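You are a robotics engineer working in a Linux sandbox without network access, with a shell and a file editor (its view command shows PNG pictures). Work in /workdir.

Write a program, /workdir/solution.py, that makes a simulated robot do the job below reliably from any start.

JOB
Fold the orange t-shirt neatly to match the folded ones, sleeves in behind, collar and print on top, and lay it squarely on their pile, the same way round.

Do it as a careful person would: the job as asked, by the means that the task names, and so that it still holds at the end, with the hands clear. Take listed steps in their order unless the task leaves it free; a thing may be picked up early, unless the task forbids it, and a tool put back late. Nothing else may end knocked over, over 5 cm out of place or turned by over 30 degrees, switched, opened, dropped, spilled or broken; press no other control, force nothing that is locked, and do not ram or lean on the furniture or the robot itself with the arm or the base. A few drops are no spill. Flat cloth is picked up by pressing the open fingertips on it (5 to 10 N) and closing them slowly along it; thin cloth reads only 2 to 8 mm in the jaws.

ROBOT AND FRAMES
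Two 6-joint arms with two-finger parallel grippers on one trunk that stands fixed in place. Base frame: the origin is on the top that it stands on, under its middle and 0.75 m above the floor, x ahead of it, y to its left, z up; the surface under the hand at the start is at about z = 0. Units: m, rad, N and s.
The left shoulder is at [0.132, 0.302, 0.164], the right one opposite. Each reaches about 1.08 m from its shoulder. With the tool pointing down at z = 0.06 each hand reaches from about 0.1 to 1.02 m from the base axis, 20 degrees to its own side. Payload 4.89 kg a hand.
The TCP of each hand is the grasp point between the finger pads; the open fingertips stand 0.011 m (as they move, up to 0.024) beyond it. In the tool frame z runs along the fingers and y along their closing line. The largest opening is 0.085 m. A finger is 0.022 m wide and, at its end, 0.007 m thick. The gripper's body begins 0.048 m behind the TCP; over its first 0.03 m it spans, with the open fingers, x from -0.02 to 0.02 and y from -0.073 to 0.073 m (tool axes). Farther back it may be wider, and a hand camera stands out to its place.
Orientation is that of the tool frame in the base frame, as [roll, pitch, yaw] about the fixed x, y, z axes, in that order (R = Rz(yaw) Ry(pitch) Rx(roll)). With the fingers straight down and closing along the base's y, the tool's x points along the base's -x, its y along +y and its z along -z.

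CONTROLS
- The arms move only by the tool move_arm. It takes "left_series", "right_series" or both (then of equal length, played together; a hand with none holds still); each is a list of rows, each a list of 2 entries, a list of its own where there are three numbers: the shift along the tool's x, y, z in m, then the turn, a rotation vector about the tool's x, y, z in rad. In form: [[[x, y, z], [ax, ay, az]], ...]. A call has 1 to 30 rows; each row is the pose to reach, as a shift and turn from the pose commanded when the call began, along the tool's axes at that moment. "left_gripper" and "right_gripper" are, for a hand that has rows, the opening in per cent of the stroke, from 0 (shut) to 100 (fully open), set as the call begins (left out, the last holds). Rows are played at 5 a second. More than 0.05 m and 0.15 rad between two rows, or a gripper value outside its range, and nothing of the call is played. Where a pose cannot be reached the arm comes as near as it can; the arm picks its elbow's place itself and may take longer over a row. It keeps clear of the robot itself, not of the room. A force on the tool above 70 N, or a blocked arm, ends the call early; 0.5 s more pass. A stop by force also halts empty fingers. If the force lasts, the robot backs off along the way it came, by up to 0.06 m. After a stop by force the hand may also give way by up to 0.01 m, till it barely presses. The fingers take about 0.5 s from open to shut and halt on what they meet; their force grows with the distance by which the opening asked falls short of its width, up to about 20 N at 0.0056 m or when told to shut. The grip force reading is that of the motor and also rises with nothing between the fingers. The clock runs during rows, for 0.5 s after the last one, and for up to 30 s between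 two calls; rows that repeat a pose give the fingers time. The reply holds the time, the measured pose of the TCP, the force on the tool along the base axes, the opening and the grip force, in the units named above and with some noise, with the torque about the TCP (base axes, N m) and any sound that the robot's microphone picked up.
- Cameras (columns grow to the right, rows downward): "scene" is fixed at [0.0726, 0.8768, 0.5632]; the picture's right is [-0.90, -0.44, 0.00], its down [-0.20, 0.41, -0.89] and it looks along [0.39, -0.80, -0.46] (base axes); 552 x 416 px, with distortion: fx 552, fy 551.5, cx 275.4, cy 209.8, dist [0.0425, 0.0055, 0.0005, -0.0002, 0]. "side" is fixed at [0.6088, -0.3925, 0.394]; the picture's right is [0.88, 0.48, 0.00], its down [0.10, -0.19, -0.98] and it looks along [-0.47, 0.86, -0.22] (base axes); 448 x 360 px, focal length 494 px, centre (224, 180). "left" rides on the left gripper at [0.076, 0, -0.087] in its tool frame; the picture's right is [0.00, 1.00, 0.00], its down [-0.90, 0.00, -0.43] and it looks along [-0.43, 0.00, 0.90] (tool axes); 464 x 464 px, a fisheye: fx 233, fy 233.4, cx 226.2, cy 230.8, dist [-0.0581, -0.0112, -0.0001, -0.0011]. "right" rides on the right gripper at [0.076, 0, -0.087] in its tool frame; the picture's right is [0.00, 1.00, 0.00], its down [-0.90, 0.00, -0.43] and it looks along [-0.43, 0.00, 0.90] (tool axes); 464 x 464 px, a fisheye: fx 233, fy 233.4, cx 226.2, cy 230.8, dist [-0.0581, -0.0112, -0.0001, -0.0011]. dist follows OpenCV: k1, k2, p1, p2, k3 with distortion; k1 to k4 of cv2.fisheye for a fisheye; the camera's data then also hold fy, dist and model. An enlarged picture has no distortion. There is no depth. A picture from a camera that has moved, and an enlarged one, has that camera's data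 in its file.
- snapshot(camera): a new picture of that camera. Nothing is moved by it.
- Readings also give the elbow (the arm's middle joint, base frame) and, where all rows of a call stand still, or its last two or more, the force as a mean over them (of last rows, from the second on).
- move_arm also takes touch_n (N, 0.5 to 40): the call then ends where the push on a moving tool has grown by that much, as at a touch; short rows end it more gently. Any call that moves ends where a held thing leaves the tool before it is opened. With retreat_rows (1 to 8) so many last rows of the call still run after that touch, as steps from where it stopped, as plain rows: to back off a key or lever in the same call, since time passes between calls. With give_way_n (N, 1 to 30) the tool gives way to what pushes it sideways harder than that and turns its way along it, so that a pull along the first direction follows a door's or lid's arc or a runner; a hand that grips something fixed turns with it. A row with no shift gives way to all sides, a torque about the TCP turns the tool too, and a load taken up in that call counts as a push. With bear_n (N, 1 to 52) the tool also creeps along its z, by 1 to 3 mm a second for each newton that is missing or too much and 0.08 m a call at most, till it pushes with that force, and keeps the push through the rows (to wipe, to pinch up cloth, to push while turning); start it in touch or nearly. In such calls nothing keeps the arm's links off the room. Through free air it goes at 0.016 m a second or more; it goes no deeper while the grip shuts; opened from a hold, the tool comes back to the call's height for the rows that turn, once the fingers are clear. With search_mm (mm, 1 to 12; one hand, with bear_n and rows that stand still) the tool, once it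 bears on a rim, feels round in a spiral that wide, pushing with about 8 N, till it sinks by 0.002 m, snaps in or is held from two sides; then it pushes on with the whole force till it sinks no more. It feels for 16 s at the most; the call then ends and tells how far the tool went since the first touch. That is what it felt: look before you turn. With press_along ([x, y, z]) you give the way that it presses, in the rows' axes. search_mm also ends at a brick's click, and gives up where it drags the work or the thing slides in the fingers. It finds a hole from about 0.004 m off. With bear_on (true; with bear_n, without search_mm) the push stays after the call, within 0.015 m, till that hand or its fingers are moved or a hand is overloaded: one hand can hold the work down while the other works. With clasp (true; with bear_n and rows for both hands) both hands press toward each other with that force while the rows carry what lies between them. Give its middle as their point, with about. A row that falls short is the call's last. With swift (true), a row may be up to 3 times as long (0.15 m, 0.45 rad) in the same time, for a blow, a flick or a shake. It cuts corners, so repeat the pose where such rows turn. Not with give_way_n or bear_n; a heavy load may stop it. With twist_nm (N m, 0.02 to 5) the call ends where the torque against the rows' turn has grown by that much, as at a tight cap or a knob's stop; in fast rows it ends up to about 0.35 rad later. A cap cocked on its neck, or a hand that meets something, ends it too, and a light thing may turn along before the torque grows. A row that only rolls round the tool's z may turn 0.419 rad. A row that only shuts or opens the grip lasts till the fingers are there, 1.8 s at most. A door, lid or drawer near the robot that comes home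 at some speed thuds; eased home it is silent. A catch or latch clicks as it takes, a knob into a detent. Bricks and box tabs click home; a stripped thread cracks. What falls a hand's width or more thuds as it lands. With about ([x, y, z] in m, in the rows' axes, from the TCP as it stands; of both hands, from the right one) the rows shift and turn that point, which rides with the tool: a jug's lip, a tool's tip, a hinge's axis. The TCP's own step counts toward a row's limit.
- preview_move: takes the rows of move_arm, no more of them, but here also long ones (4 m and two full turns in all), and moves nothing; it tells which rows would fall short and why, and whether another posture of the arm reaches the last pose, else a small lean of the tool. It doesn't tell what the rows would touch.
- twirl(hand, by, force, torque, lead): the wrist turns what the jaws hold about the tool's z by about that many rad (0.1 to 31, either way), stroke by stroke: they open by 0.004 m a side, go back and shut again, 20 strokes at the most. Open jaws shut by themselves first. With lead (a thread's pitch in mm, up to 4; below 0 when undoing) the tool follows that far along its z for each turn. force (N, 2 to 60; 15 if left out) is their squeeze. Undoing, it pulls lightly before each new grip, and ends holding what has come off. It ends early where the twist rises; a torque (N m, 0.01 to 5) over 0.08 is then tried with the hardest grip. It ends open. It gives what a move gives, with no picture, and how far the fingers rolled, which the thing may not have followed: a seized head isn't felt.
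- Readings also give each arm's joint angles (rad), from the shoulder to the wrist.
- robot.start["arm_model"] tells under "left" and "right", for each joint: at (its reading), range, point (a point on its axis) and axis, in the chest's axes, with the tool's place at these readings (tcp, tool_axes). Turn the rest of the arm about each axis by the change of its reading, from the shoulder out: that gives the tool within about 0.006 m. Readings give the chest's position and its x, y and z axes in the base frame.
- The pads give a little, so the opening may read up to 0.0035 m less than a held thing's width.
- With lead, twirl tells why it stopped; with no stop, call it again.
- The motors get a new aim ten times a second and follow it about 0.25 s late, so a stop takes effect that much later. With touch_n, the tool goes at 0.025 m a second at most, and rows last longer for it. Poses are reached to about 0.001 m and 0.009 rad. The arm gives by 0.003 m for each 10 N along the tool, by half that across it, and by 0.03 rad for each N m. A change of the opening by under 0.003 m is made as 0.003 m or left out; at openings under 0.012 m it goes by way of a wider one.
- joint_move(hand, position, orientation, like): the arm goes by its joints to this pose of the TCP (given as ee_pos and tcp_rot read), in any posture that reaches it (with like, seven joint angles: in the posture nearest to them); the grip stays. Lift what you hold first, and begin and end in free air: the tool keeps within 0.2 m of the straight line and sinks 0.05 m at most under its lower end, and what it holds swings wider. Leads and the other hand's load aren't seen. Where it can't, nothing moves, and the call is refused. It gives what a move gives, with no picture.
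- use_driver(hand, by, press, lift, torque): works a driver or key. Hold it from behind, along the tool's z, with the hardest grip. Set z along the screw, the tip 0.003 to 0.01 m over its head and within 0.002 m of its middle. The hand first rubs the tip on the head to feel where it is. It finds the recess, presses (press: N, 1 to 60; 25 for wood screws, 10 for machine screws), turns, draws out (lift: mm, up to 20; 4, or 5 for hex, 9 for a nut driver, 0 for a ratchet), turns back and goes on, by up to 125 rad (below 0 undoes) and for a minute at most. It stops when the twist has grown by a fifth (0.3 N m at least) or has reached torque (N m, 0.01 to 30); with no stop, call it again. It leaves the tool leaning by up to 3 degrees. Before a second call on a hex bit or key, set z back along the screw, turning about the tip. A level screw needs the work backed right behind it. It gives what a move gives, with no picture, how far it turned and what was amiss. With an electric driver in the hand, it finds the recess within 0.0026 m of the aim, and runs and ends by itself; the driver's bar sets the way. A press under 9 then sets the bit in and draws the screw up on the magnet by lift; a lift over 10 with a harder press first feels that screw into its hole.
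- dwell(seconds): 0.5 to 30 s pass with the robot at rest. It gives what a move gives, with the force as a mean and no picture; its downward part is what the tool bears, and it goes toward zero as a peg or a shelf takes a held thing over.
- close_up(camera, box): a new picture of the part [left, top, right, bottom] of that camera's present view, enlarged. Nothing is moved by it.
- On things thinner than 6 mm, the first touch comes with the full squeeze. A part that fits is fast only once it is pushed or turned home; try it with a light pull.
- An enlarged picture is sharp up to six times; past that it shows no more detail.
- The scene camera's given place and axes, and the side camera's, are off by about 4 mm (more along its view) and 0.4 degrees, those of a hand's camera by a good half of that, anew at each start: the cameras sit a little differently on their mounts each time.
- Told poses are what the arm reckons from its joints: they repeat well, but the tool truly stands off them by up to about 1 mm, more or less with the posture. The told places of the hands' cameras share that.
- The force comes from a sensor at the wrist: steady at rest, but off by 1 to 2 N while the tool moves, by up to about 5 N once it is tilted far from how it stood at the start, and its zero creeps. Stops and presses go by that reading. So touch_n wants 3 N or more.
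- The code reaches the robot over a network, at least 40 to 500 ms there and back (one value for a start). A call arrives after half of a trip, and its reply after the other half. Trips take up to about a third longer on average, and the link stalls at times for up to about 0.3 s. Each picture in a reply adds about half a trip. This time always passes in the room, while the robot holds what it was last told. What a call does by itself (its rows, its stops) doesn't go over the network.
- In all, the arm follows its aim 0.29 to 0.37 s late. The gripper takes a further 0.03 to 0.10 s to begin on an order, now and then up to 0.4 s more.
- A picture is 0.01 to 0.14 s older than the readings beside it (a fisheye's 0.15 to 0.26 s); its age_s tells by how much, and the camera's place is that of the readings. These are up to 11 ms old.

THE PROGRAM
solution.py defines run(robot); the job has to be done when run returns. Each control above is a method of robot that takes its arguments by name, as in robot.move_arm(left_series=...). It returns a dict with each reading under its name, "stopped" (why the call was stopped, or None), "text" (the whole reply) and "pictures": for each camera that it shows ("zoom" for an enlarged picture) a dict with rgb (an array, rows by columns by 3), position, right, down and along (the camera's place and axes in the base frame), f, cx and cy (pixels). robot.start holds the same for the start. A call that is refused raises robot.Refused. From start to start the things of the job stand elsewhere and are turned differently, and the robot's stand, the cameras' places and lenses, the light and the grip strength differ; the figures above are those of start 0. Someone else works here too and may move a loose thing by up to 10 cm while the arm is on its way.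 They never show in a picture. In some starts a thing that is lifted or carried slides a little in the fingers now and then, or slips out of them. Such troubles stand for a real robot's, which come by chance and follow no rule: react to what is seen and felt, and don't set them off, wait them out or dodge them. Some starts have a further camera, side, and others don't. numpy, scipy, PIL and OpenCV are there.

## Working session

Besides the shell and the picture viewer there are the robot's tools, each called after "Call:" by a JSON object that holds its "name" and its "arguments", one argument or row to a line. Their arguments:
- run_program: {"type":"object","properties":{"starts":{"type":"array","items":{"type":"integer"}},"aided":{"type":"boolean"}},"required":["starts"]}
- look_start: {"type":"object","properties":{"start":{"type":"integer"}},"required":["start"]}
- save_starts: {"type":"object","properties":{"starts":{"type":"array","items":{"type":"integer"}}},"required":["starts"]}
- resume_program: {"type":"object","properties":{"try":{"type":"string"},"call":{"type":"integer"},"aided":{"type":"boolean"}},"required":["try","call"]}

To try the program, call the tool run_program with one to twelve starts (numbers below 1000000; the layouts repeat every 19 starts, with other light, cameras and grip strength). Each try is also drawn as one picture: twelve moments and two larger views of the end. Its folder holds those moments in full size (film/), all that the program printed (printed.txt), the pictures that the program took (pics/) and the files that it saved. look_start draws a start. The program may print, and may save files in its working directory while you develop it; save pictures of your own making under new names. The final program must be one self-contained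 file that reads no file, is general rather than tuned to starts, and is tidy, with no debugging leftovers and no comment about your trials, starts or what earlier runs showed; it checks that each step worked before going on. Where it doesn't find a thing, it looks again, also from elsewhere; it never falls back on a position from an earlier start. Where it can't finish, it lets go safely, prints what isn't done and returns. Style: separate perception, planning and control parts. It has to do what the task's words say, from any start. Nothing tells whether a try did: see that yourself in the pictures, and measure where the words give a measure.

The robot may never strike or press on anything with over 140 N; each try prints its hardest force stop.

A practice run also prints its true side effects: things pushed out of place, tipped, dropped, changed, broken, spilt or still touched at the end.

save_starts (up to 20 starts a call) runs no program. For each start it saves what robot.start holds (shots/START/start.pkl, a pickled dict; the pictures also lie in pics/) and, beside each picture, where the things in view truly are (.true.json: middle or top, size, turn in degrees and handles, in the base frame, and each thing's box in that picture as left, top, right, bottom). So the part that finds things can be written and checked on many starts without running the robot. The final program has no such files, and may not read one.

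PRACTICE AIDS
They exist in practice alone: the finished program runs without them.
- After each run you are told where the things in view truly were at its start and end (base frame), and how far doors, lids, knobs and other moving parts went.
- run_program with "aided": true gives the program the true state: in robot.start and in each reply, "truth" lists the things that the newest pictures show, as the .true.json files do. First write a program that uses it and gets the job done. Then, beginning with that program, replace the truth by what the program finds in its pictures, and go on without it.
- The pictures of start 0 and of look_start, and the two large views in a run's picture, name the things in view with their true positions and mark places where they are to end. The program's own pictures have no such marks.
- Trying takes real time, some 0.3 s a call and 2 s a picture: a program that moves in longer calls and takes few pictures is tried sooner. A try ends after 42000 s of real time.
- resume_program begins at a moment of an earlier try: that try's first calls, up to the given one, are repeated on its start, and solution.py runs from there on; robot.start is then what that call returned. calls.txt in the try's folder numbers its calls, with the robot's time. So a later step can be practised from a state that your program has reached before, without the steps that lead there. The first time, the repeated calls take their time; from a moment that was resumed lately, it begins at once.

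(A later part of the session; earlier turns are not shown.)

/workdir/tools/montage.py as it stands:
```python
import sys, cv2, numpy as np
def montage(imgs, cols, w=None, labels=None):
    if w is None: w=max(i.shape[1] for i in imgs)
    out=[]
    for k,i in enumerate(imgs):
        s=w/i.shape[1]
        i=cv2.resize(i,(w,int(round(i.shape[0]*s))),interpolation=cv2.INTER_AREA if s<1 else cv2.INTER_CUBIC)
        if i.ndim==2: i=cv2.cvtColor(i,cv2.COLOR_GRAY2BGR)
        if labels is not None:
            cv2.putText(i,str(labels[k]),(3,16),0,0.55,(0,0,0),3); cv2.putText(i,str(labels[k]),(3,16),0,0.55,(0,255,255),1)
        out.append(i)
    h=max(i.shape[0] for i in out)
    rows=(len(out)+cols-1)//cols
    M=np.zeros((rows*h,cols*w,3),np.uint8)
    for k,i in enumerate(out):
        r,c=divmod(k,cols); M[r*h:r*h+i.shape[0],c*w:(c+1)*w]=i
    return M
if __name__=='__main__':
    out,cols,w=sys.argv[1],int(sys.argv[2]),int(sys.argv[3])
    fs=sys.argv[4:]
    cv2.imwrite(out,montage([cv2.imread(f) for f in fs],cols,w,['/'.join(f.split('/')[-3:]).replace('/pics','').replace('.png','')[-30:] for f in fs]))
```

```bash
cd /workdir; ls; ls dev tools runs | head -150; cat dev/lib.py
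```

```text
dev
pics
runs
shots
solution.py
start0
tools
viz
dev:
__pycache__
arm.py
e11.py
e14.py
lib.py
survey.py

runs:
002_start4
003_start4
004_start0
005_start0
005_start17
005_start4
006_start0
007_start0
007_start12
007_start16
007_start5
008_start0
008_start12
008_start13
008_start16
008_start19
008_start24
008_start31
008_start32
008_start35
008_start38
008_start43
008_start5
009_start38
010_start38
011_start38
012_start38
013_start38
014_start38
015_start0
015_start1
015_start2
015_start3
015_start4
015_start5
015_start6
015_start7
015_start8
015_start9
016_start10
016_start11
016_start12
016_start13
016_start14
016_start15
016_start16
016_start17
016_start18

tools:
__pycache__
cam.py
last
montage.py
import numpy as np, cv2, time, sys, os, json
from scipy.spatial.transform import Rotation as Rot, Slerp
sys.path.insert(0,'/workdir/tools')
from cam import *
from montage import montage
DOWN=np.diag([-1.,1,-1])
def Rz(a): return Rot.from_euler('z',a,degrees=True).as_matrix()
def Ry(a): return Rot.from_euler('y',a,degrees=True).as_matrix()
def Rx(a): return Rot.from_euler('x',a,degrees=True).as_matrix()
def down(yaw=0,pitch=0,roll=0):
    "yaw: heading of the camera's forward tilt; pitch>0 tips the fingers toward that heading"
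    return Rz(yaw)@Ry(-pitch)@Rx(roll)@DOWN
def ang(A,B): return np.linalg.norm(Rot.from_matrix(A.T@B).as_rotvec())
class Bot:
    def __init__(s,robot):
        s.r=robot; s.last=robot.start; s.p={}; s.R={}; s.n=0; s.sync(); s.truth=robot.start.get('truth')
    def meas(s,h): return np.array(s.last[h+'_ee_pos']),Rot.from_euler('xyz',s.last[h+'_tcp_rot']).as_matrix()
    def sync(s,hs=('left','right')):
        for h in hs: s.p[h],s.R[h]=s.meas(h)
    def call(s,name,**k):
        t=time.time(); r=getattr(s.r,name)(**k); s.n+=1
        if 'left_ee_pos' in r: s.last=r
        if r.get('truth') is not None: s.truth=r['truth']
        s.dt=time.time()-t
        return r
    def shirt(s):
        for t in s.truth or []:
            if t['name']=='orange t-shirt': return t
    def rows(s,h,poses):
        return [[(s.R[h].T@(p-s.p[h])).tolist(),Rot.from_matrix(s.R[h].T@R).as_rotvec().tolist()] for p,R in poses]
    def play(s,paths,grip=None,verbose=True,**k):
        n=len(next(iter(paths.values())))
        for i in range(0,n,30):
            a=dict(k)
            for h,P in paths.items():
                a[h+'_series']=s.rows(h,P[i:i+30])
                if grip and h in grip and i==0: a[h+'_gripper']=grip[h]
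            r=s.call('move_arm',**a)
            for h,P in paths.items():
                s.p[h],s.R[h]=P[i:i+30][-1]
                p,R=s.meas(h)
                if r['stopped'] or 'bear_n' in k or np.linalg.norm(p-s.p[h])>0.008 or ang(R,s.R[h])>0.05: s.sync([h])
            if verbose:
                extra=[l for l in r['text'].split('\n') if not any(l.startswith(x) for x in('t:','left_','right_','chest')) and 'joints allow' not in l]
                print('#%d t=%.1f (%.0fs)'%(s.n,r['t'],s.dt),*['%s %s o=%.4f F=%s'%(h[0],r[h+'_ee_pos'],r[h+'_opening'],r[h+'_force']) for h in paths],r['stopped'] or '',*extra)
            if r['stopped']: break
        return r
    def path(s,left=None,right=None,v=0.2,w=0.7,hold=0):
        "waypoint lists (p,R) or p"
        W={h:x for h,x in(('left',left),('right',right)) if x is not None}
        cur={h:(s.p[h],s.R[h]) for h in W}; out={h:[] for h in W}
        for j in range(len(next(iter(W.values())))):
            nxt={}
            for h in W:
                x=W[h][j]
                nxt[h]=(np.array(x[0],float),x[1]) if len(x)==2 else (np.array(x,float),cur[h][1])
            n=max(1,*[int(np.ceil(max(np.linalg.norm(nxt[h][0]-cur[h][0])/(v*0.2),ang(cur[h][1],nxt[h][1])/(w*0.2)))) for h in W])
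            for h in W:
                rv=Rot.from_matrix(cur[h][1].T@nxt[h][1]).as_rotvec()
                for i in range(1,n+1): out[h].append((cur[h][0]+(nxt[h][0]-cur[h][0])*i/n,cur[h][1]@Rot.from_rotvec(rv*i/n).as_matrix()))
            cur=nxt
        for h in W: out[h]+=[out[h][-1]]*hold
        return out
    def go(s,left=None,right=None,v=0.2,w=0.7,hold=0,grip=None,**k):
        return s.play(s.path(left,right,v,w,hold),grip,**k)
    def grip(s,n=3,**g):
        k={x:g.pop(x) for x in list(g) if x not in('left','right')}
        return s.play({h:[(s.p[h],s.R[h])]*n for h in g},g,**k)
    def snap(s,c):
        return s.call('snapshot',camera=c)['pictures'][c]
    def zoom(s,c,box):
        return s.call('close_up',camera=c,box=[int(x) for x in box])['pictures']['zoom']
    def show(s,*cs,name='a',w=560,cols=None):
        ps=[s.snap(c) if isinstance(c,str) else c for c in cs]
        ims=[(p['rgb'] if isinstance(p,dict) else p)[:,:,::-1].copy() for p in ps]
        cv2.imwrite('/workdir/viz/%s.png'%name,montage(ims,cols or min(3,len(ims)),w))
        return ps
def box_for(cam,P,rad):
    "square picture box around a ball"
    U,_=project(cam,np.array(P,float)); d=np.linalg.norm(np.array(P)-cam['position']); r=rad/d*cam['f']
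    h,w=cam['rgb'].shape[:2]
    return [max(0,U[0]-r),max(0,U[1]-r),min(w,U[0]+r),min(h,U[1]+r)]
def handcam(b,h):
    c0=b.r.start['pictures'][h]; p0=np.array(b.r.start[h+'_ee_pos']); R0=Rot.from_euler('xyz',b.r.start[h+'_tcp_rot']).as_matrix()
    p,R=b.meas(h); c=dict(c0); M=R@R0.T
    c['position']=p+M@(c0['position']-p0)
    for k in('right','down','along'): c[k]=M@c0[k]
    return c
def tr(b):
    s=b.shirt()
    if s: print('  TRUTH c',s['centre'],'own',s['own_corners'],'neck',s['neck'],'open',s['lies_open'],'top',s['top_z'])
    return s
def ext(o): return 0.024-0.057*(1-np.sqrt(1-((o/2-0.005)/0.057)**2))
def pinch(b,T,o=0.045,z0=0.0,above=0.07):
    "T: hand -> (x,y,yaw)"
    b.go(**{h:[((t[0],t[1],z0+above),down(t[2]))] for h,t in T.items()},grip={h:o/0.085*100 for h in T},v=0.24)
    b.go(**{h:[(t[0],t[1],z0+ext(o)+0.0005)] for h,t in T.items()},v=0.1)
    b.grip(n=1,**{h:0 for h in T})
def which(robot):
    import pickle
    for i in range(19):
        s=pickle.load(open('/workdir/shots/%d/start.pkl'%i,'rb'))
        if np.allclose(s['left_ee_pos'],robot.start['left_ee_pos'],atol=2e-3) and np.allclose(s['right_ee_pos'],robot.start['right_ee_pos'],atol=2e-3): return i
def u2(a): return np.array([np.cos(np.radians(a)),np.sin(np.radians(a))])
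def startno(): return int(os.getcwd().split('start')[-1].split('_')[0])
def pinch2(b,T,o=0.045,force=6,z0=0.0,above=0.06,near=0.010,n=3,mode=0):
    "T: hand -> (x,y,yaw)"
    b.go(**{h:[((t[0],t[1],z0+above),down(t[2])),((t[0],t[1],z0+ext(o)+near),down(t[2]))] for h,t in T.items()},grip={h:o/0.085*100 for h in T},v=0.24)
    if mode==0:
        b.play({h:[(b.p[h],b.R[h])]*n for h in T},bear_n=force)
        b.play({h:[(b.p[h],b.R[h])]*1 for h in T},{h:0 for h in T},bear_n=force)
    elif mode==1:
        b.play({h:[(b.p[h],b.R[h])]*n for h in T},bear_n=force)
        b.play({h:[(b.p[h]+[0,0,0.0015*i],b.R[h]) for i in (1,2,3)] for h in T},{h:0 for h in T})
    else:
        b.play({h:[(b.p[h]+[0,0,0.001*i],b.R[h]) for i in (1,2,3)] for h in T},{h:0 for h in T})
import contextlib, functools
def logged(f):
    @functools.wraps(f)
    def g(robot):
        t=time.time()
        with open('log.txt','w',buffering=1) as o, contextlib.redirect_stdout(o):
            print(time.ctime()); f(robot)
        print('%.0f s real'%(time.time()-t))
    return g
def grab(b,T,o=0.04,force=6,z0=0.0,above=0.06,pre=None):
    "T: hand -> (x,y,R)"
    b.go(**{h:[((t[0],t[1],z0+above),t[2]),((t[0],t[1],z0+ext(o)+0.004),t[2])] for h,t in T.items()},grip={h:o/0.085*100 for h in T},v=0.24)
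    b.play({h:[(b.p[h],b.R[h])]*3 for h in T},bear_n=force)
    b.play({h:[(b.p[h],b.R[h])]*1 for h in T},{h:0 for h in T},bear_n=force)
def arc(p0,p1,h,R0,R1,n):
    out=[]; rv=Rot.from_matrix(R0.T@R1).as_rotvec(); p0=np.array(p0,float); p1=np.array(p1,float)
    for i in range(1,n+1):
        a=np.pi*i/n; s=(1-np.cos(a))/2
        out.append((p0+(p1-p0)*s+[0,0,h*np.sin(a)],R0@Rot.from_rotvec(rv*i/n).as_matrix()))
    return out
def grab2(b,T,o=0.035,z0=0.0,above=0.08,lift=0.002):
    "T: hand -> (x,y,R); plain position control"
    z=z0+ext(o)+0.002
    b.go(**{h:[((t[0],t[1],z0+above),t[2]),((t[0],t[1],z+0.008),t[2]),((t[0],t[1],z),t[2])] for h,t in T.items()},grip={h:o/0.085*100 for h in T},v=0.24)
    b.play({h:[(b.p[h]+[0,0,lift],b.R[h])] for h in T},{h:0 for h in T})
def ortho(pics,B,z=0.004):
    acc=0;w=0
    for p in pics:
        im,ok=top(p,*B,z=z); acc=acc+im*1.0;w=w+ok
    return grid((acc/np.maximum(w,1)[...,None]).astype(np.uint8)[:,:,::-1],*B,step=0.05)
def orange(rgb):
    f=cv2.GaussianBlur(rgb.astype(np.float32),(0,0),1)+4
    return (f[...,0]/f[...,1]>1.45)&(f[...,0]/f[...,2]>1.6)
def blob(pic,B,z=0.004,near=None):
    "points of the orange blob nearest to a place"
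    im,ok=top(pic,*B,z=z); m=(orange(im)&ok).astype(np.uint8)
    m=cv2.morphologyEx(m,cv2.MORPH_OPEN,np.ones((5,5)))
    cs=[c[:,0] for c in cv2.findContours(m,cv2.RETR_EXTERNAL,cv2.CHAIN_APPROX_NONE)[0] if cv2.contourArea(c)*B[4]**2>0.008]
    cs=[np.stack([B[1]-c[:,1]*B[4],B[3]-c[:,0]*B[4]],1) for c in cs]
    return min(cs,key=lambda c:np.linalg.norm(c.mean(0)-near))
def rect(c,hint):
    (x,y),(w,h),a=cv2.minAreaRect((c*1000).astype(np.float32))
    a=a+90*np.round((hint-a)/90); u=u2(a); v=u2(a+90)
    return np.array([x,y])/1000,a,np.ptp(c@u),np.ptp(c@v)
def savefig(name,pic,B,z=0.004): cv2.imwrite('o_%s.png'%name,ortho([pic],B,z))
```

```bash
cd /workdir; cat dev/arm.py; cat tools/cam.py; cat tools/montage.py; cat tools/last
```

```text
import numpy as np
SIDE={'left':1,'right':-1}
def skeleton(hand,p,R):
    "capsules (a,b,r,name) of an arm whose TCP is at p,R; None if unreachable"
    s=SIDE[hand]; B=np.array([0.06,0.42*s,0.164]); z=R[:,2]; W=p-0.242*z
    d=np.hypot(*(W-B)[:2])
    if d<0.15: return None
    phi=np.arctan2(W[1]-B[1],W[0]-B[0])+s*np.arcsin(0.134/d)
    u=np.array([np.cos(phi),np.sin(phi),0]); n=s*np.array([u[1],-u[0],0]); up=np.array([0,0,1.])
    zu,zz=z@u,z[2]; a=(-zz*u+zu*up)/max(np.hypot(zu,zz),1e-6)
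    W2=W-0.1*a; r,h=(W2-B)@u,W2[2]-B[2]; L=np.hypot(r,h)
    if L>0.425+0.392-0.005 or L<0.13: return None
    el=np.arctan2(h,r)+np.arccos((0.425**2+L*L-0.392**2)/(2*0.425*L))
    E=B+0.425*(np.cos(el)*u+np.sin(el)*up); K=W2-0.134*n
    C=[(B-0.164*up,B+0.02*up,0.07,'base'),(B,B+0.15*n,0.06,'shoulder'),(B+0.138*n,E+0.138*n,0.052,'upper'),
       (E+0.15*n,E+0.0*n,0.06,'elbow'),(E+0.007*n,K+0.007*n,0.042,'fore'),(K-0.01*n,W2,0.042,'w1'),(W2-0.015*a,W,0.042,'w2'),
       (W-0.015*z,p-0.10*z,0.042,'w3'),(p-0.07*z-0.03*R[:,1],p-0.07*z+0.03*R[:,1],0.03,'grip'),(p-0.04*z,p,0.02,'fing'),
       (p+R@[0.04,0,-0.11],p+R@[0.076,0,-0.095],0.025,'cam')]
    return C,dict(phi=phi,el=el,E=E,L=L,u=u,n=n,a=a,W=W,W2=W2)
def segdist(a,b,c,d):
    t=np.linspace(0,1,12)[:,None]; P=a+(b-a)*t; v=d-c
    k=np.clip((P-c)@v/max(v@v,1e-9),0,1)[:,None]
    return np.linalg.norm(P-c-k*v,axis=1).min()
POLE=[(np.array([0,0,0.]),np.array([0,0,1.2]),0.025,'pole'),(np.array([0,0,0.]),np.array([0,0,0.05]),0.05,'foot'),(np.array([0.03,0,0.08]),np.array([-0.06,0,0.08]),0.03,'brk')]
def gap(A,B):
    return min((segdist(a,b,c,d)-r-q,n,m) for a,b,r,n in A for c,d,q,m in B)
def clear(poses):
    S={}
    for h,(p,R) in poses.items():
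        k=skeleton(h,np.array(p,float),R)
        if k is None: return (-1,h,'reach')
        S[h]=k[0]
    g=[]
    for h,C in S.items():
        g.append(gap(C[2:],POLE)+(h,)); g.append(gap(C[5:],C[:3])+(h,))
    if len(S)==2: g.append(gap(S['left'],S['right'])+('both',))
    return min(g)
def wallgap(hand,p,R,normal,far):
    C,_=skeleton(hand,np.array(p,float),R)
    return min((far-max(a[:2]@normal,b[:2]@normal)-r,n) for a,b,r,n in C[2:])
import numpy as np, cv2, json, pickle, glob
def load(png):
    d=json.load(open(png[:-4]+'.json')); d['rgb']=cv2.imread(png)[:,:,::-1].copy()
    for k in('position','right','down','along'): d[k]=np.array(d[k],float)
    return d
def project(c,P):
    P=np.asarray(P,float); d=P-c['position']
    x,y,z=d@c['right'],d@c['down'],d@c['along']
    fx=c['f'];fy=c.get('fy',fx); m=c.get('model'); k=c.get('dist')
    if m=='fisheye':
        r=np.hypot(x,y)+1e-12; t=np.arctan2(r,z); td=t*(1+k[0]*t**2+k[1]*t**4+k[2]*t**6+k[3]*t**8)
        u,v=td*x/r,td*y/r; ok=t<1.15
    else:
        ok=z>0.02; z=np.where(ok,z,1); u,v=x/z,y/z; r2=u*u+v*v; ok=ok&(r2<1.5)
        if m=='radial':
            g=1+k[0]*r2+k[1]*r2**2+k[4]*r2**3
            u,v=u*g+2*k[2]*u*v+k[3]*(r2+2*u*u),v*g+k[2]*(r2+2*v*v)+2*k[3]*u*v
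    U=np.stack([fx*u+c['cx'],fy*v+c['cy']],-1)
    h,w=c['rgb'].shape[:2]
    ok=ok&(U[...,0]>=0)&(U[...,0]<w-1)&(U[...,1]>=0)&(U[...,1]<h-1)
    if m=='fisheye': ok&=np.hypot(U[...,0]-c['cx'],U[...,1]-c['cy'])<232
    return U,ok
def rays(c,U):
    U=np.asarray(U,float); fx=c['f'];fy=c.get('fy',fx); m=c.get('model'); k=c.get('dist')
    u,v=(U[...,0]-c['cx'])/fx,(U[...,1]-c['cy'])/fy
    if m=='fisheye':
        td=np.hypot(u,v)+1e-12; t=td.copy()
        for _ in range(20): t=td/(1+k[0]*t**2+k[1]*t**4+k[2]*t**6+k[3]*t**8)
        x,y,z=np.sin(t)*u/td,np.sin(t)*v/td,np.cos(t)
    else:
        x,y=u.copy(),v.copy()
        if m=='radial':
            for _ in range(10):
                r2=x*x+y*y; g=1+k[0]*r2+k[1]*r2**2; x,y=u/g,v/g
        z=np.ones_like(x)
    D=x[...,None]*c['right']+y[...,None]*c['down']+z[...,None]*c['along']
    return D/np.linalg.norm(D,axis=-1,keepdims=True)
def onplane(c,U,z=0):
    D=rays(c,U); t=(z-c['position'][2])/D[...,2]; return c['position']+t[...,None]*D
def top(c,x0,x1,y0,y1,res,z=0):
    X,Y=np.meshgrid(np.arange(x1,x0,-res),np.arange(y1,y0,-res),indexing='ij')
    U,ok=project(c,np.stack([X,Y,np.full_like(X,z)],-1))
    im=cv2.remap(c['rgb'],U[...,0].astype(np.float32),U[...,1].astype(np.float32),cv2.INTER_LINEAR); im[~ok]=0
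    return im,ok
def grid(im,x0,x1,y0,y1,res,step=0.1):
    im=im.copy(); ov=im.copy()
    for x in np.arange(np.ceil(x0/step)*step,x1,step):
        r=int(round((x1-x)/res)); cv2.line(ov,(0,r),(im.shape[1],r),(255,255,0),1)
    for y in np.arange(np.ceil(y0/step)*step,y1,step):
        r=int(round((y1-y)/res)); cv2.line(ov,(r,0),(r,im.shape[0]),(255,255,0),1)
    im=cv2.addWeighted(im,0.75,ov,0.25,0)
    for x in np.arange(np.ceil(x0/step)*step,x1,step):
        r=int(round((x1-x)/res)); cv2.putText(im,'%.2f'%x,(0,r),0,0.35,(0,255,255),1)
    for y in np.arange(np.ceil(y0/step)*step,y1,step):
        r=int(round((y1-y)/res)); cv2.putText(im,'%.2f'%y,(r-10,im.shape[0]-3),0,0.35,(0,255,255),1)
    return im
import sys, cv2, numpy as np
def montage(imgs, cols, w=None, labels=None):
    if w is None: w=max(i.shape[1] for i in imgs)
    out=[]
    for k,i in enumerate(imgs):
        s=w/i.shape[1]
        i=cv2.resize(i,(w,int(round(i.shape[0]*s))),interpolation=cv2.INTER_AREA if s<1 else cv2.INTER_CUBIC)
        if i.ndim==2: i=cv2.cvtColor(i,cv2.COLOR_GRAY2BGR)
        if labels is not None:
            cv2.putText(i,str(labels[k]),(3,16),0,0.55,(0,0,0),3); cv2.putText(i,str(labels[k]),(3,16),0,0.55,(0,255,255),1)
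        out.append(i)
    h=max(i.shape[0] for i in out)
    rows=(len(out)+cols-1)//cols
    M=np.zeros((rows*h,cols*w,3),np.uint8)
    for k,i in enumerate(out):
        r,c=divmod(k,cols); M[r*h:r*h+i.shape[0],c*w:(c+1)*w]=i
    return M
if __name__=='__main__':
    out,cols,w=sys.argv[1],int(sys.argv[2]),int(sys.argv[3])
    fs=sys.argv[4:]
    cv2.imwrite(out,montage([cv2.imread(f) for f in fs],cols,w,['/'.join(f.split('/')[-3:]).replace('/pics','').replace('.png','')[-30:] for f in fs]))
#!/bin/bash
# montage of the newest run's pictures: last [cols] [width] [first index]
d=$(ls -d /workdir/runs/*/ | tail -1)
python3 /workdir/tools/montage.py /workdir/viz/a.png ${1:-3} ${2:-560} $(ls $d/pics/*.png | grep -v '/000_' | tail -n +${3:-1})
echo $d; date
```

```bash
cd /workdir; cat dev/e11.py; echo ------; cat dev/e14.py; echo ------; cat dev/survey.py; ls runs/008_start38 runs/008_start38/pics runs/009_start38 runs/009_start38/pics runs/011_start38 runs/011_start38/pics runs/014_start38 runs/014_start38/pics; cat runs/008_start38/log.txt
```

```text
import sys
sys.path.insert(0,'/workdir/dev')
from lib import *
@logged
def run(robot):
    b=Bot(robot); D=down(0); B=(0.10,0.66,-0.14,0.32,0.001)
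    def look(name,x=0.42):
        b.go(left=[b.p['left']+[0,0,0.1],((0.45,0.38,0.25),D)],right=[b.p['right']+[0,0,0.1],((x,0.06,0.33),D)],v=0.24)
        b.grip(n=1,right=100)
        p=b.snap('right'); tr(b); savefig(name,p,B); b.snap('side'); return p
    b.go(right=[((0.27,-0.17,0.33),D)],v=0.24); p=b.snap('right'); PB=(-0.05,0.32,-0.4,-0.03,0.001); savefig('pile',p,PB,0.04)
    pc,pa,pl,pw=rect(blob(p,PB,0.04,(0.13,-0.2)),-20); print('pile',pc,pa,pl,pw)
    b.go(left=[((0.25,0.28,0.2),down(0,-12))],right=[(0.42,0.1,0.25)],v=0.24)
    T={'right':(0.485,0.262,D),'left':(0.185,0.215,down(0,-12))}; line=0.168
    grab2(b,T); b.snap('side')
    b.play({h:arc(b.p[h],(t[0],2*line-t[1],0.036),0.8*(t[1]-line),t[2],t[2]@Rx(-25),10) for h,t in T.items()}); b.snap('side')
    b.grip(n=1,left=35,right=35)
    b.go(left=[b.p['left']+[0,-0.02,0.04],b.p['left']+[0.03,0.0,0.1],(0.35,0.3,0.2)],right=[b.p['right']+[0,-0.02,0.04],b.p['right']+[0,-0.05,0.1],(0.45,0.05,0.2)],v=0.24)
    p=look('f2'); c=blob(p,B,0.006,(0.4,0.08)); cc,a,l,w=rect(c,0); print(cc,a,l,w)
    u,v=u2(a),u2(a+90); hem=(c@u).min(); mid=cc@v
    T={}
    for h,s in(('left',1),('right',-1)):
        y=mid+s*(w/2-0.018); e=(c@u)[abs(c@v-y)<0.004].max()
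        T[h]=(*((e-0.008)*u+y*v),down(a-90*s))
    b.go(**{h:[((t[0],t[1],0.15),t[2])] for h,t in T.items()},v=0.24,w=0.74)
    grab2(b,T,o=0.04,z0=0.003); b.snap('left'); b.snap('right'); b.snap('side')
    P={}
    for h,t in T.items():
        q=np.array(t[:2]); q=q+u*(hem+0.002-q@u)
        P[h]=arc(b.p[h],(*q,0.045),0.17,t[2],Rz(a)@Ry(-30)@Rz(-a)@t[2],18)
    b.play(P); b.snap('side'); b.snap('left'); b.snap('right')
    b.grip(n=1,left=40,right=40)
    b.go(**{h:[b.p[h]+[-0.015,0,0.015],b.p[h]+[-0.02,0,0.06],(b.p[h]+[0.08,0,0.14],T[h][2])] for h in T},v=0.24)
    p=look('f3',0.36); c=blob(p,B,0.015,(0.3,0.08)); cc,a,l,w=rect(c,180); print(cc,a,l,w)
    u,v=u2(a),u2(a+90); e=(c@u)[abs(c@v-cc@v)<0.01].max(); g=(e-0.008)*u+(cc@v)*v; Lg=e-0.008-(c@u).min()
    Rg=down(a-90)
    b.go(right=[((*g,0.15),Rg)],v=0.24,w=0.74,grip={'right':60})
    b.go(right=[(*g,0.05)],v=0.24); b.go(right=[(*g,0.015)],v=0.05,touch_n=6); b.snap('right'); b.snap('side')
    b.play({'right':[(b.p['right'],Rg)]},{'right':0},bear_n=6); b.snap('right'); b.snap('side')
    b.go(right=[(*(g-0.05*u),0.12),(*(g-0.16*u),0.24),(*(g-0.18*u),0.34)],v=0.2,hold=2); b.snap('side'); b.snap('right'); b.snap('scene'); tr(b)
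------
import sys
sys.path.insert(0,'/workdir/dev')
from lib import *
from arm import clear
def plan():
    pc,pa=np.array([0.114,-0.225]),-20.5; u=u2(pa); L=0.195
    f=pc-0.112*u+0.02*u; end=f+L*u
    T=np.array([0.365-L,0.088]); h=-2.; out=[]
    def seg(l,turn):
        nonlocal T,h
        n=int(np.ceil((abs(l)+abs(np.radians(turn))*L*0.8)/0.036))
        for i in range(n):
            h+=turn/n/2; T=T+u2(h)*l/n; h+=turn/n/2; out.append((T+L*u2(h),h))
    seg(0.08,-33); seg(0.318,0); seg(0.108*np.radians(165.5),-165.5)
    n1=len(out); p=out[-1][0]; n=int(np.linalg.norm(p-f)/0.028)
    for i in range(1,n+1): out.append((p+(f-p)*i/n,h))
    W=[]
    for i,(p,h) in enumerate(out):
        d=(p-f)@u if i>n1-4 else 1
        z=np.interp(d,[0,0.04,0.12,0.24,0.33],[0.085,0.105,0.12,0.115,0.075]); z=min(z,0.03+0.02*(i+1))
        W.append((np.array([*p,z]),down(h+90)))
    return W,u,n1
@logged
def run(robot):
    b=Bot(robot); W,u,n1=plan()
    g=np.array([0.373-0.008,0.084]); Rg=down(88)
    b.go(right=[((*g,0.15),Rg),(*g,0.04)],v=0.24,w=0.74,grip={'right':60})
    b.go(right=[(*g,0.015)],v=0.05,touch_n=6)
    b.play({'right':[(b.p['right'],Rg)]},{'right':0},bear_n=6)
    b.play({'right':W[:5]}); b.snap('side')
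    b.play({'right':W[5:12]}); b.snap('side')
    b.play({'right':W[12:n1]}); b.snap('right'); tr(b); print(b.last['right_joint angles'])
    b.go(left=[((0.4,0.1,0.25),down(70,-40))],v=0.24); b.snap('left')
    b.play({'right':W[n1:-5]}); b.snap('left');  b.play({'right':W[-5:]}); b.snap('left'); b.snap('right'); tr(b)
    b.grip(n=1,right=50)
    b.go(right=[b.p['right']+[*(-0.01*u),0.04],(0.02,-0.17,0.25),(0.27,-0.17,0.33)],v=0.24)
    b.go(right=[((0.2,-0.2,0.33),down(-90))],v=0.24)
    b.grip(n=1,right=100); p=b.snap('right'); PB=(-0.05,0.32,-0.4,-0.03,0.001); savefig('pile',p,PB,0.06); b.snap('left'); tr(b)
if __name__=='__main__':
    for w in plan()[0][::2]: print(np.round(w[0],3),clear({'right':w}),np.degrees(np.arctan2(-w[1][1,0],-w[1][0,0])).round())
------
import sys,pickle
sys.path.insert(0,'/workdir/dev')
from lib import *
from arm import *
V1={'left':((0.36,0.36,0.42),down(0)),'right':((0.30,0.04,0.42),down(0))}
V2=((0.10,-0.16,0.46),down(0,-15))
@logged
def run(robot):
    b=Bot(robot); out={}
    b.go(**{h:[w] for h,w in V1.items()},v=0.24)
    for h in V1: out[h]=b.snap(h)
    out['truth1']=b.truth
    b.go(right=[((0.22,-0.12,0.45),down(0,-5)),V2],v=0.24); p=out['back']=b.snap('right'); out['truth2']=b.truth
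    B=(-0.42,0.32,-0.36,0.12,0.002); im,ok=top(p,*B,z=0.04); f=cv2.GaussianBlur(im.astype(np.float32),(0,0),1)+4
    m=((f[...,0]/f[...,1]>1.45)&(f[...,0]>120)&ok).astype(np.float32); m=cv2.GaussianBlur(m,(0,0),30); r,c=np.unravel_index(m.argmax(),m.shape)
    pc=np.array([B[1]-r*B[4],B[3]-c*B[4]]); print(pc)
    w=((-0.04,-0.14,0.30),down(-10,-28)) if pc[0]<-0.1 else ((0.25,-0.16,0.33),down(0))
    b.go(right=[w],v=0.24); out['pile']=b.snap('right'); out['truth3']=b.truth; out['start']=dict(robot.start)
    pickle.dump(out,open('survey.pkl','wb'))
if __name__=='__main__':
    n=u2(-45)
    print(clear(V1),[wallgap(h,*V1[h],n,0.53) for h in V1])
    for w in(((0.22,-0.12,0.45),down(0,-5)),V2,((-0.04,-0.14,0.30),down(-10,-28)),((0.25,-0.16,0.33),down(0))): print(clear({'right':w,'left':V1['left']}),wallgap('right',*w,n,0.53))
    for i in range(19):
        s=pickle.load(open('shots/%d/start.pkl'%i,'rb'))
        if i not in (0,5,12,13,16): print(i,wallgap('right',s['right_ee_pos'],down(0),n,0.53))
runs/008_start38:
calls.txt
film
film.png
pics
printed.txt
solution.py

runs/008_start38/pics:
000_left.json
000_left.png
000_right.json
000_right.png
000_scene.json
000_scene.png
000_side.json
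000_side.png
007_left.json
007_left.png
010_left.json
010_left.png
011_right.json
011_right.png
016_scene.json
016_scene.png
021_scene.json
021_scene.png
022_left.json
022_left.png
023_right.json
023_right.png
028_right.json
028_right.png
029_zoom.json
029_zoom.png

runs/009_start38:
calls.txt
film
film.png
log.txt
pics
printed.txt
solution.py

runs/009_start38/pics:
030_right.json
030_right.png
035_left.json
035_left.png
036_right.json
036_right.png
038_scene.json
038_scene.png
039_side.json
039_side.png
040_right.json
040_right.png
045_right.json
045_right.png
047_zoom.json
047_zoom.png
048_zoom.json
048_zoom.png
049_zoom.json
049_zoom.png

runs/011_start38:
calls.txt
film
film.png
log.txt
o_f2.png
o_f3.png
o_pile.png
pics
printed.txt
solution.py

runs/011_start38/pics:
072_side.json
072_side.png
075_right.json
075_right.png
080_side.json
080_side.png
083_side.json
083_side.png
089_right.json
089_right.png
090_side.json
090_side.png
095_left.json
095_left.png
096_right.json
096_right.png
097_side.json
097_side.png
100_side.json
100_side.png
101_left.json
101_left.png
102_right.json
102_right.png
108_right.json
108_right.png
109_side.json
109_side.png
114_right.json
114_right.png
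115_side.json
115_side.png
117_right.json
117_right.png
118_side.json
118_side.png
120_side.json
120_side.png
121_right.json
121_right.png
122_scene.json
122_scene.png

runs/014_start38:
calls.txt
film
film.png
log.txt
o_pile.png
pics
printed.txt
solution.py

runs/014_start38/pics:
111_side.json
111_side.png
117_side.json
117_side.png
119_side.json
119_side.png
122_right.json
122_right.png
124_left.json
124_left.png
126_left.json
126_left.png
128_left.json
128_left.png
129_right.json
129_right.png
135_right.json
135_right.png
136_left.json
136_left.pngcat: runs/008_start38/log.txt: No such file or directory
```

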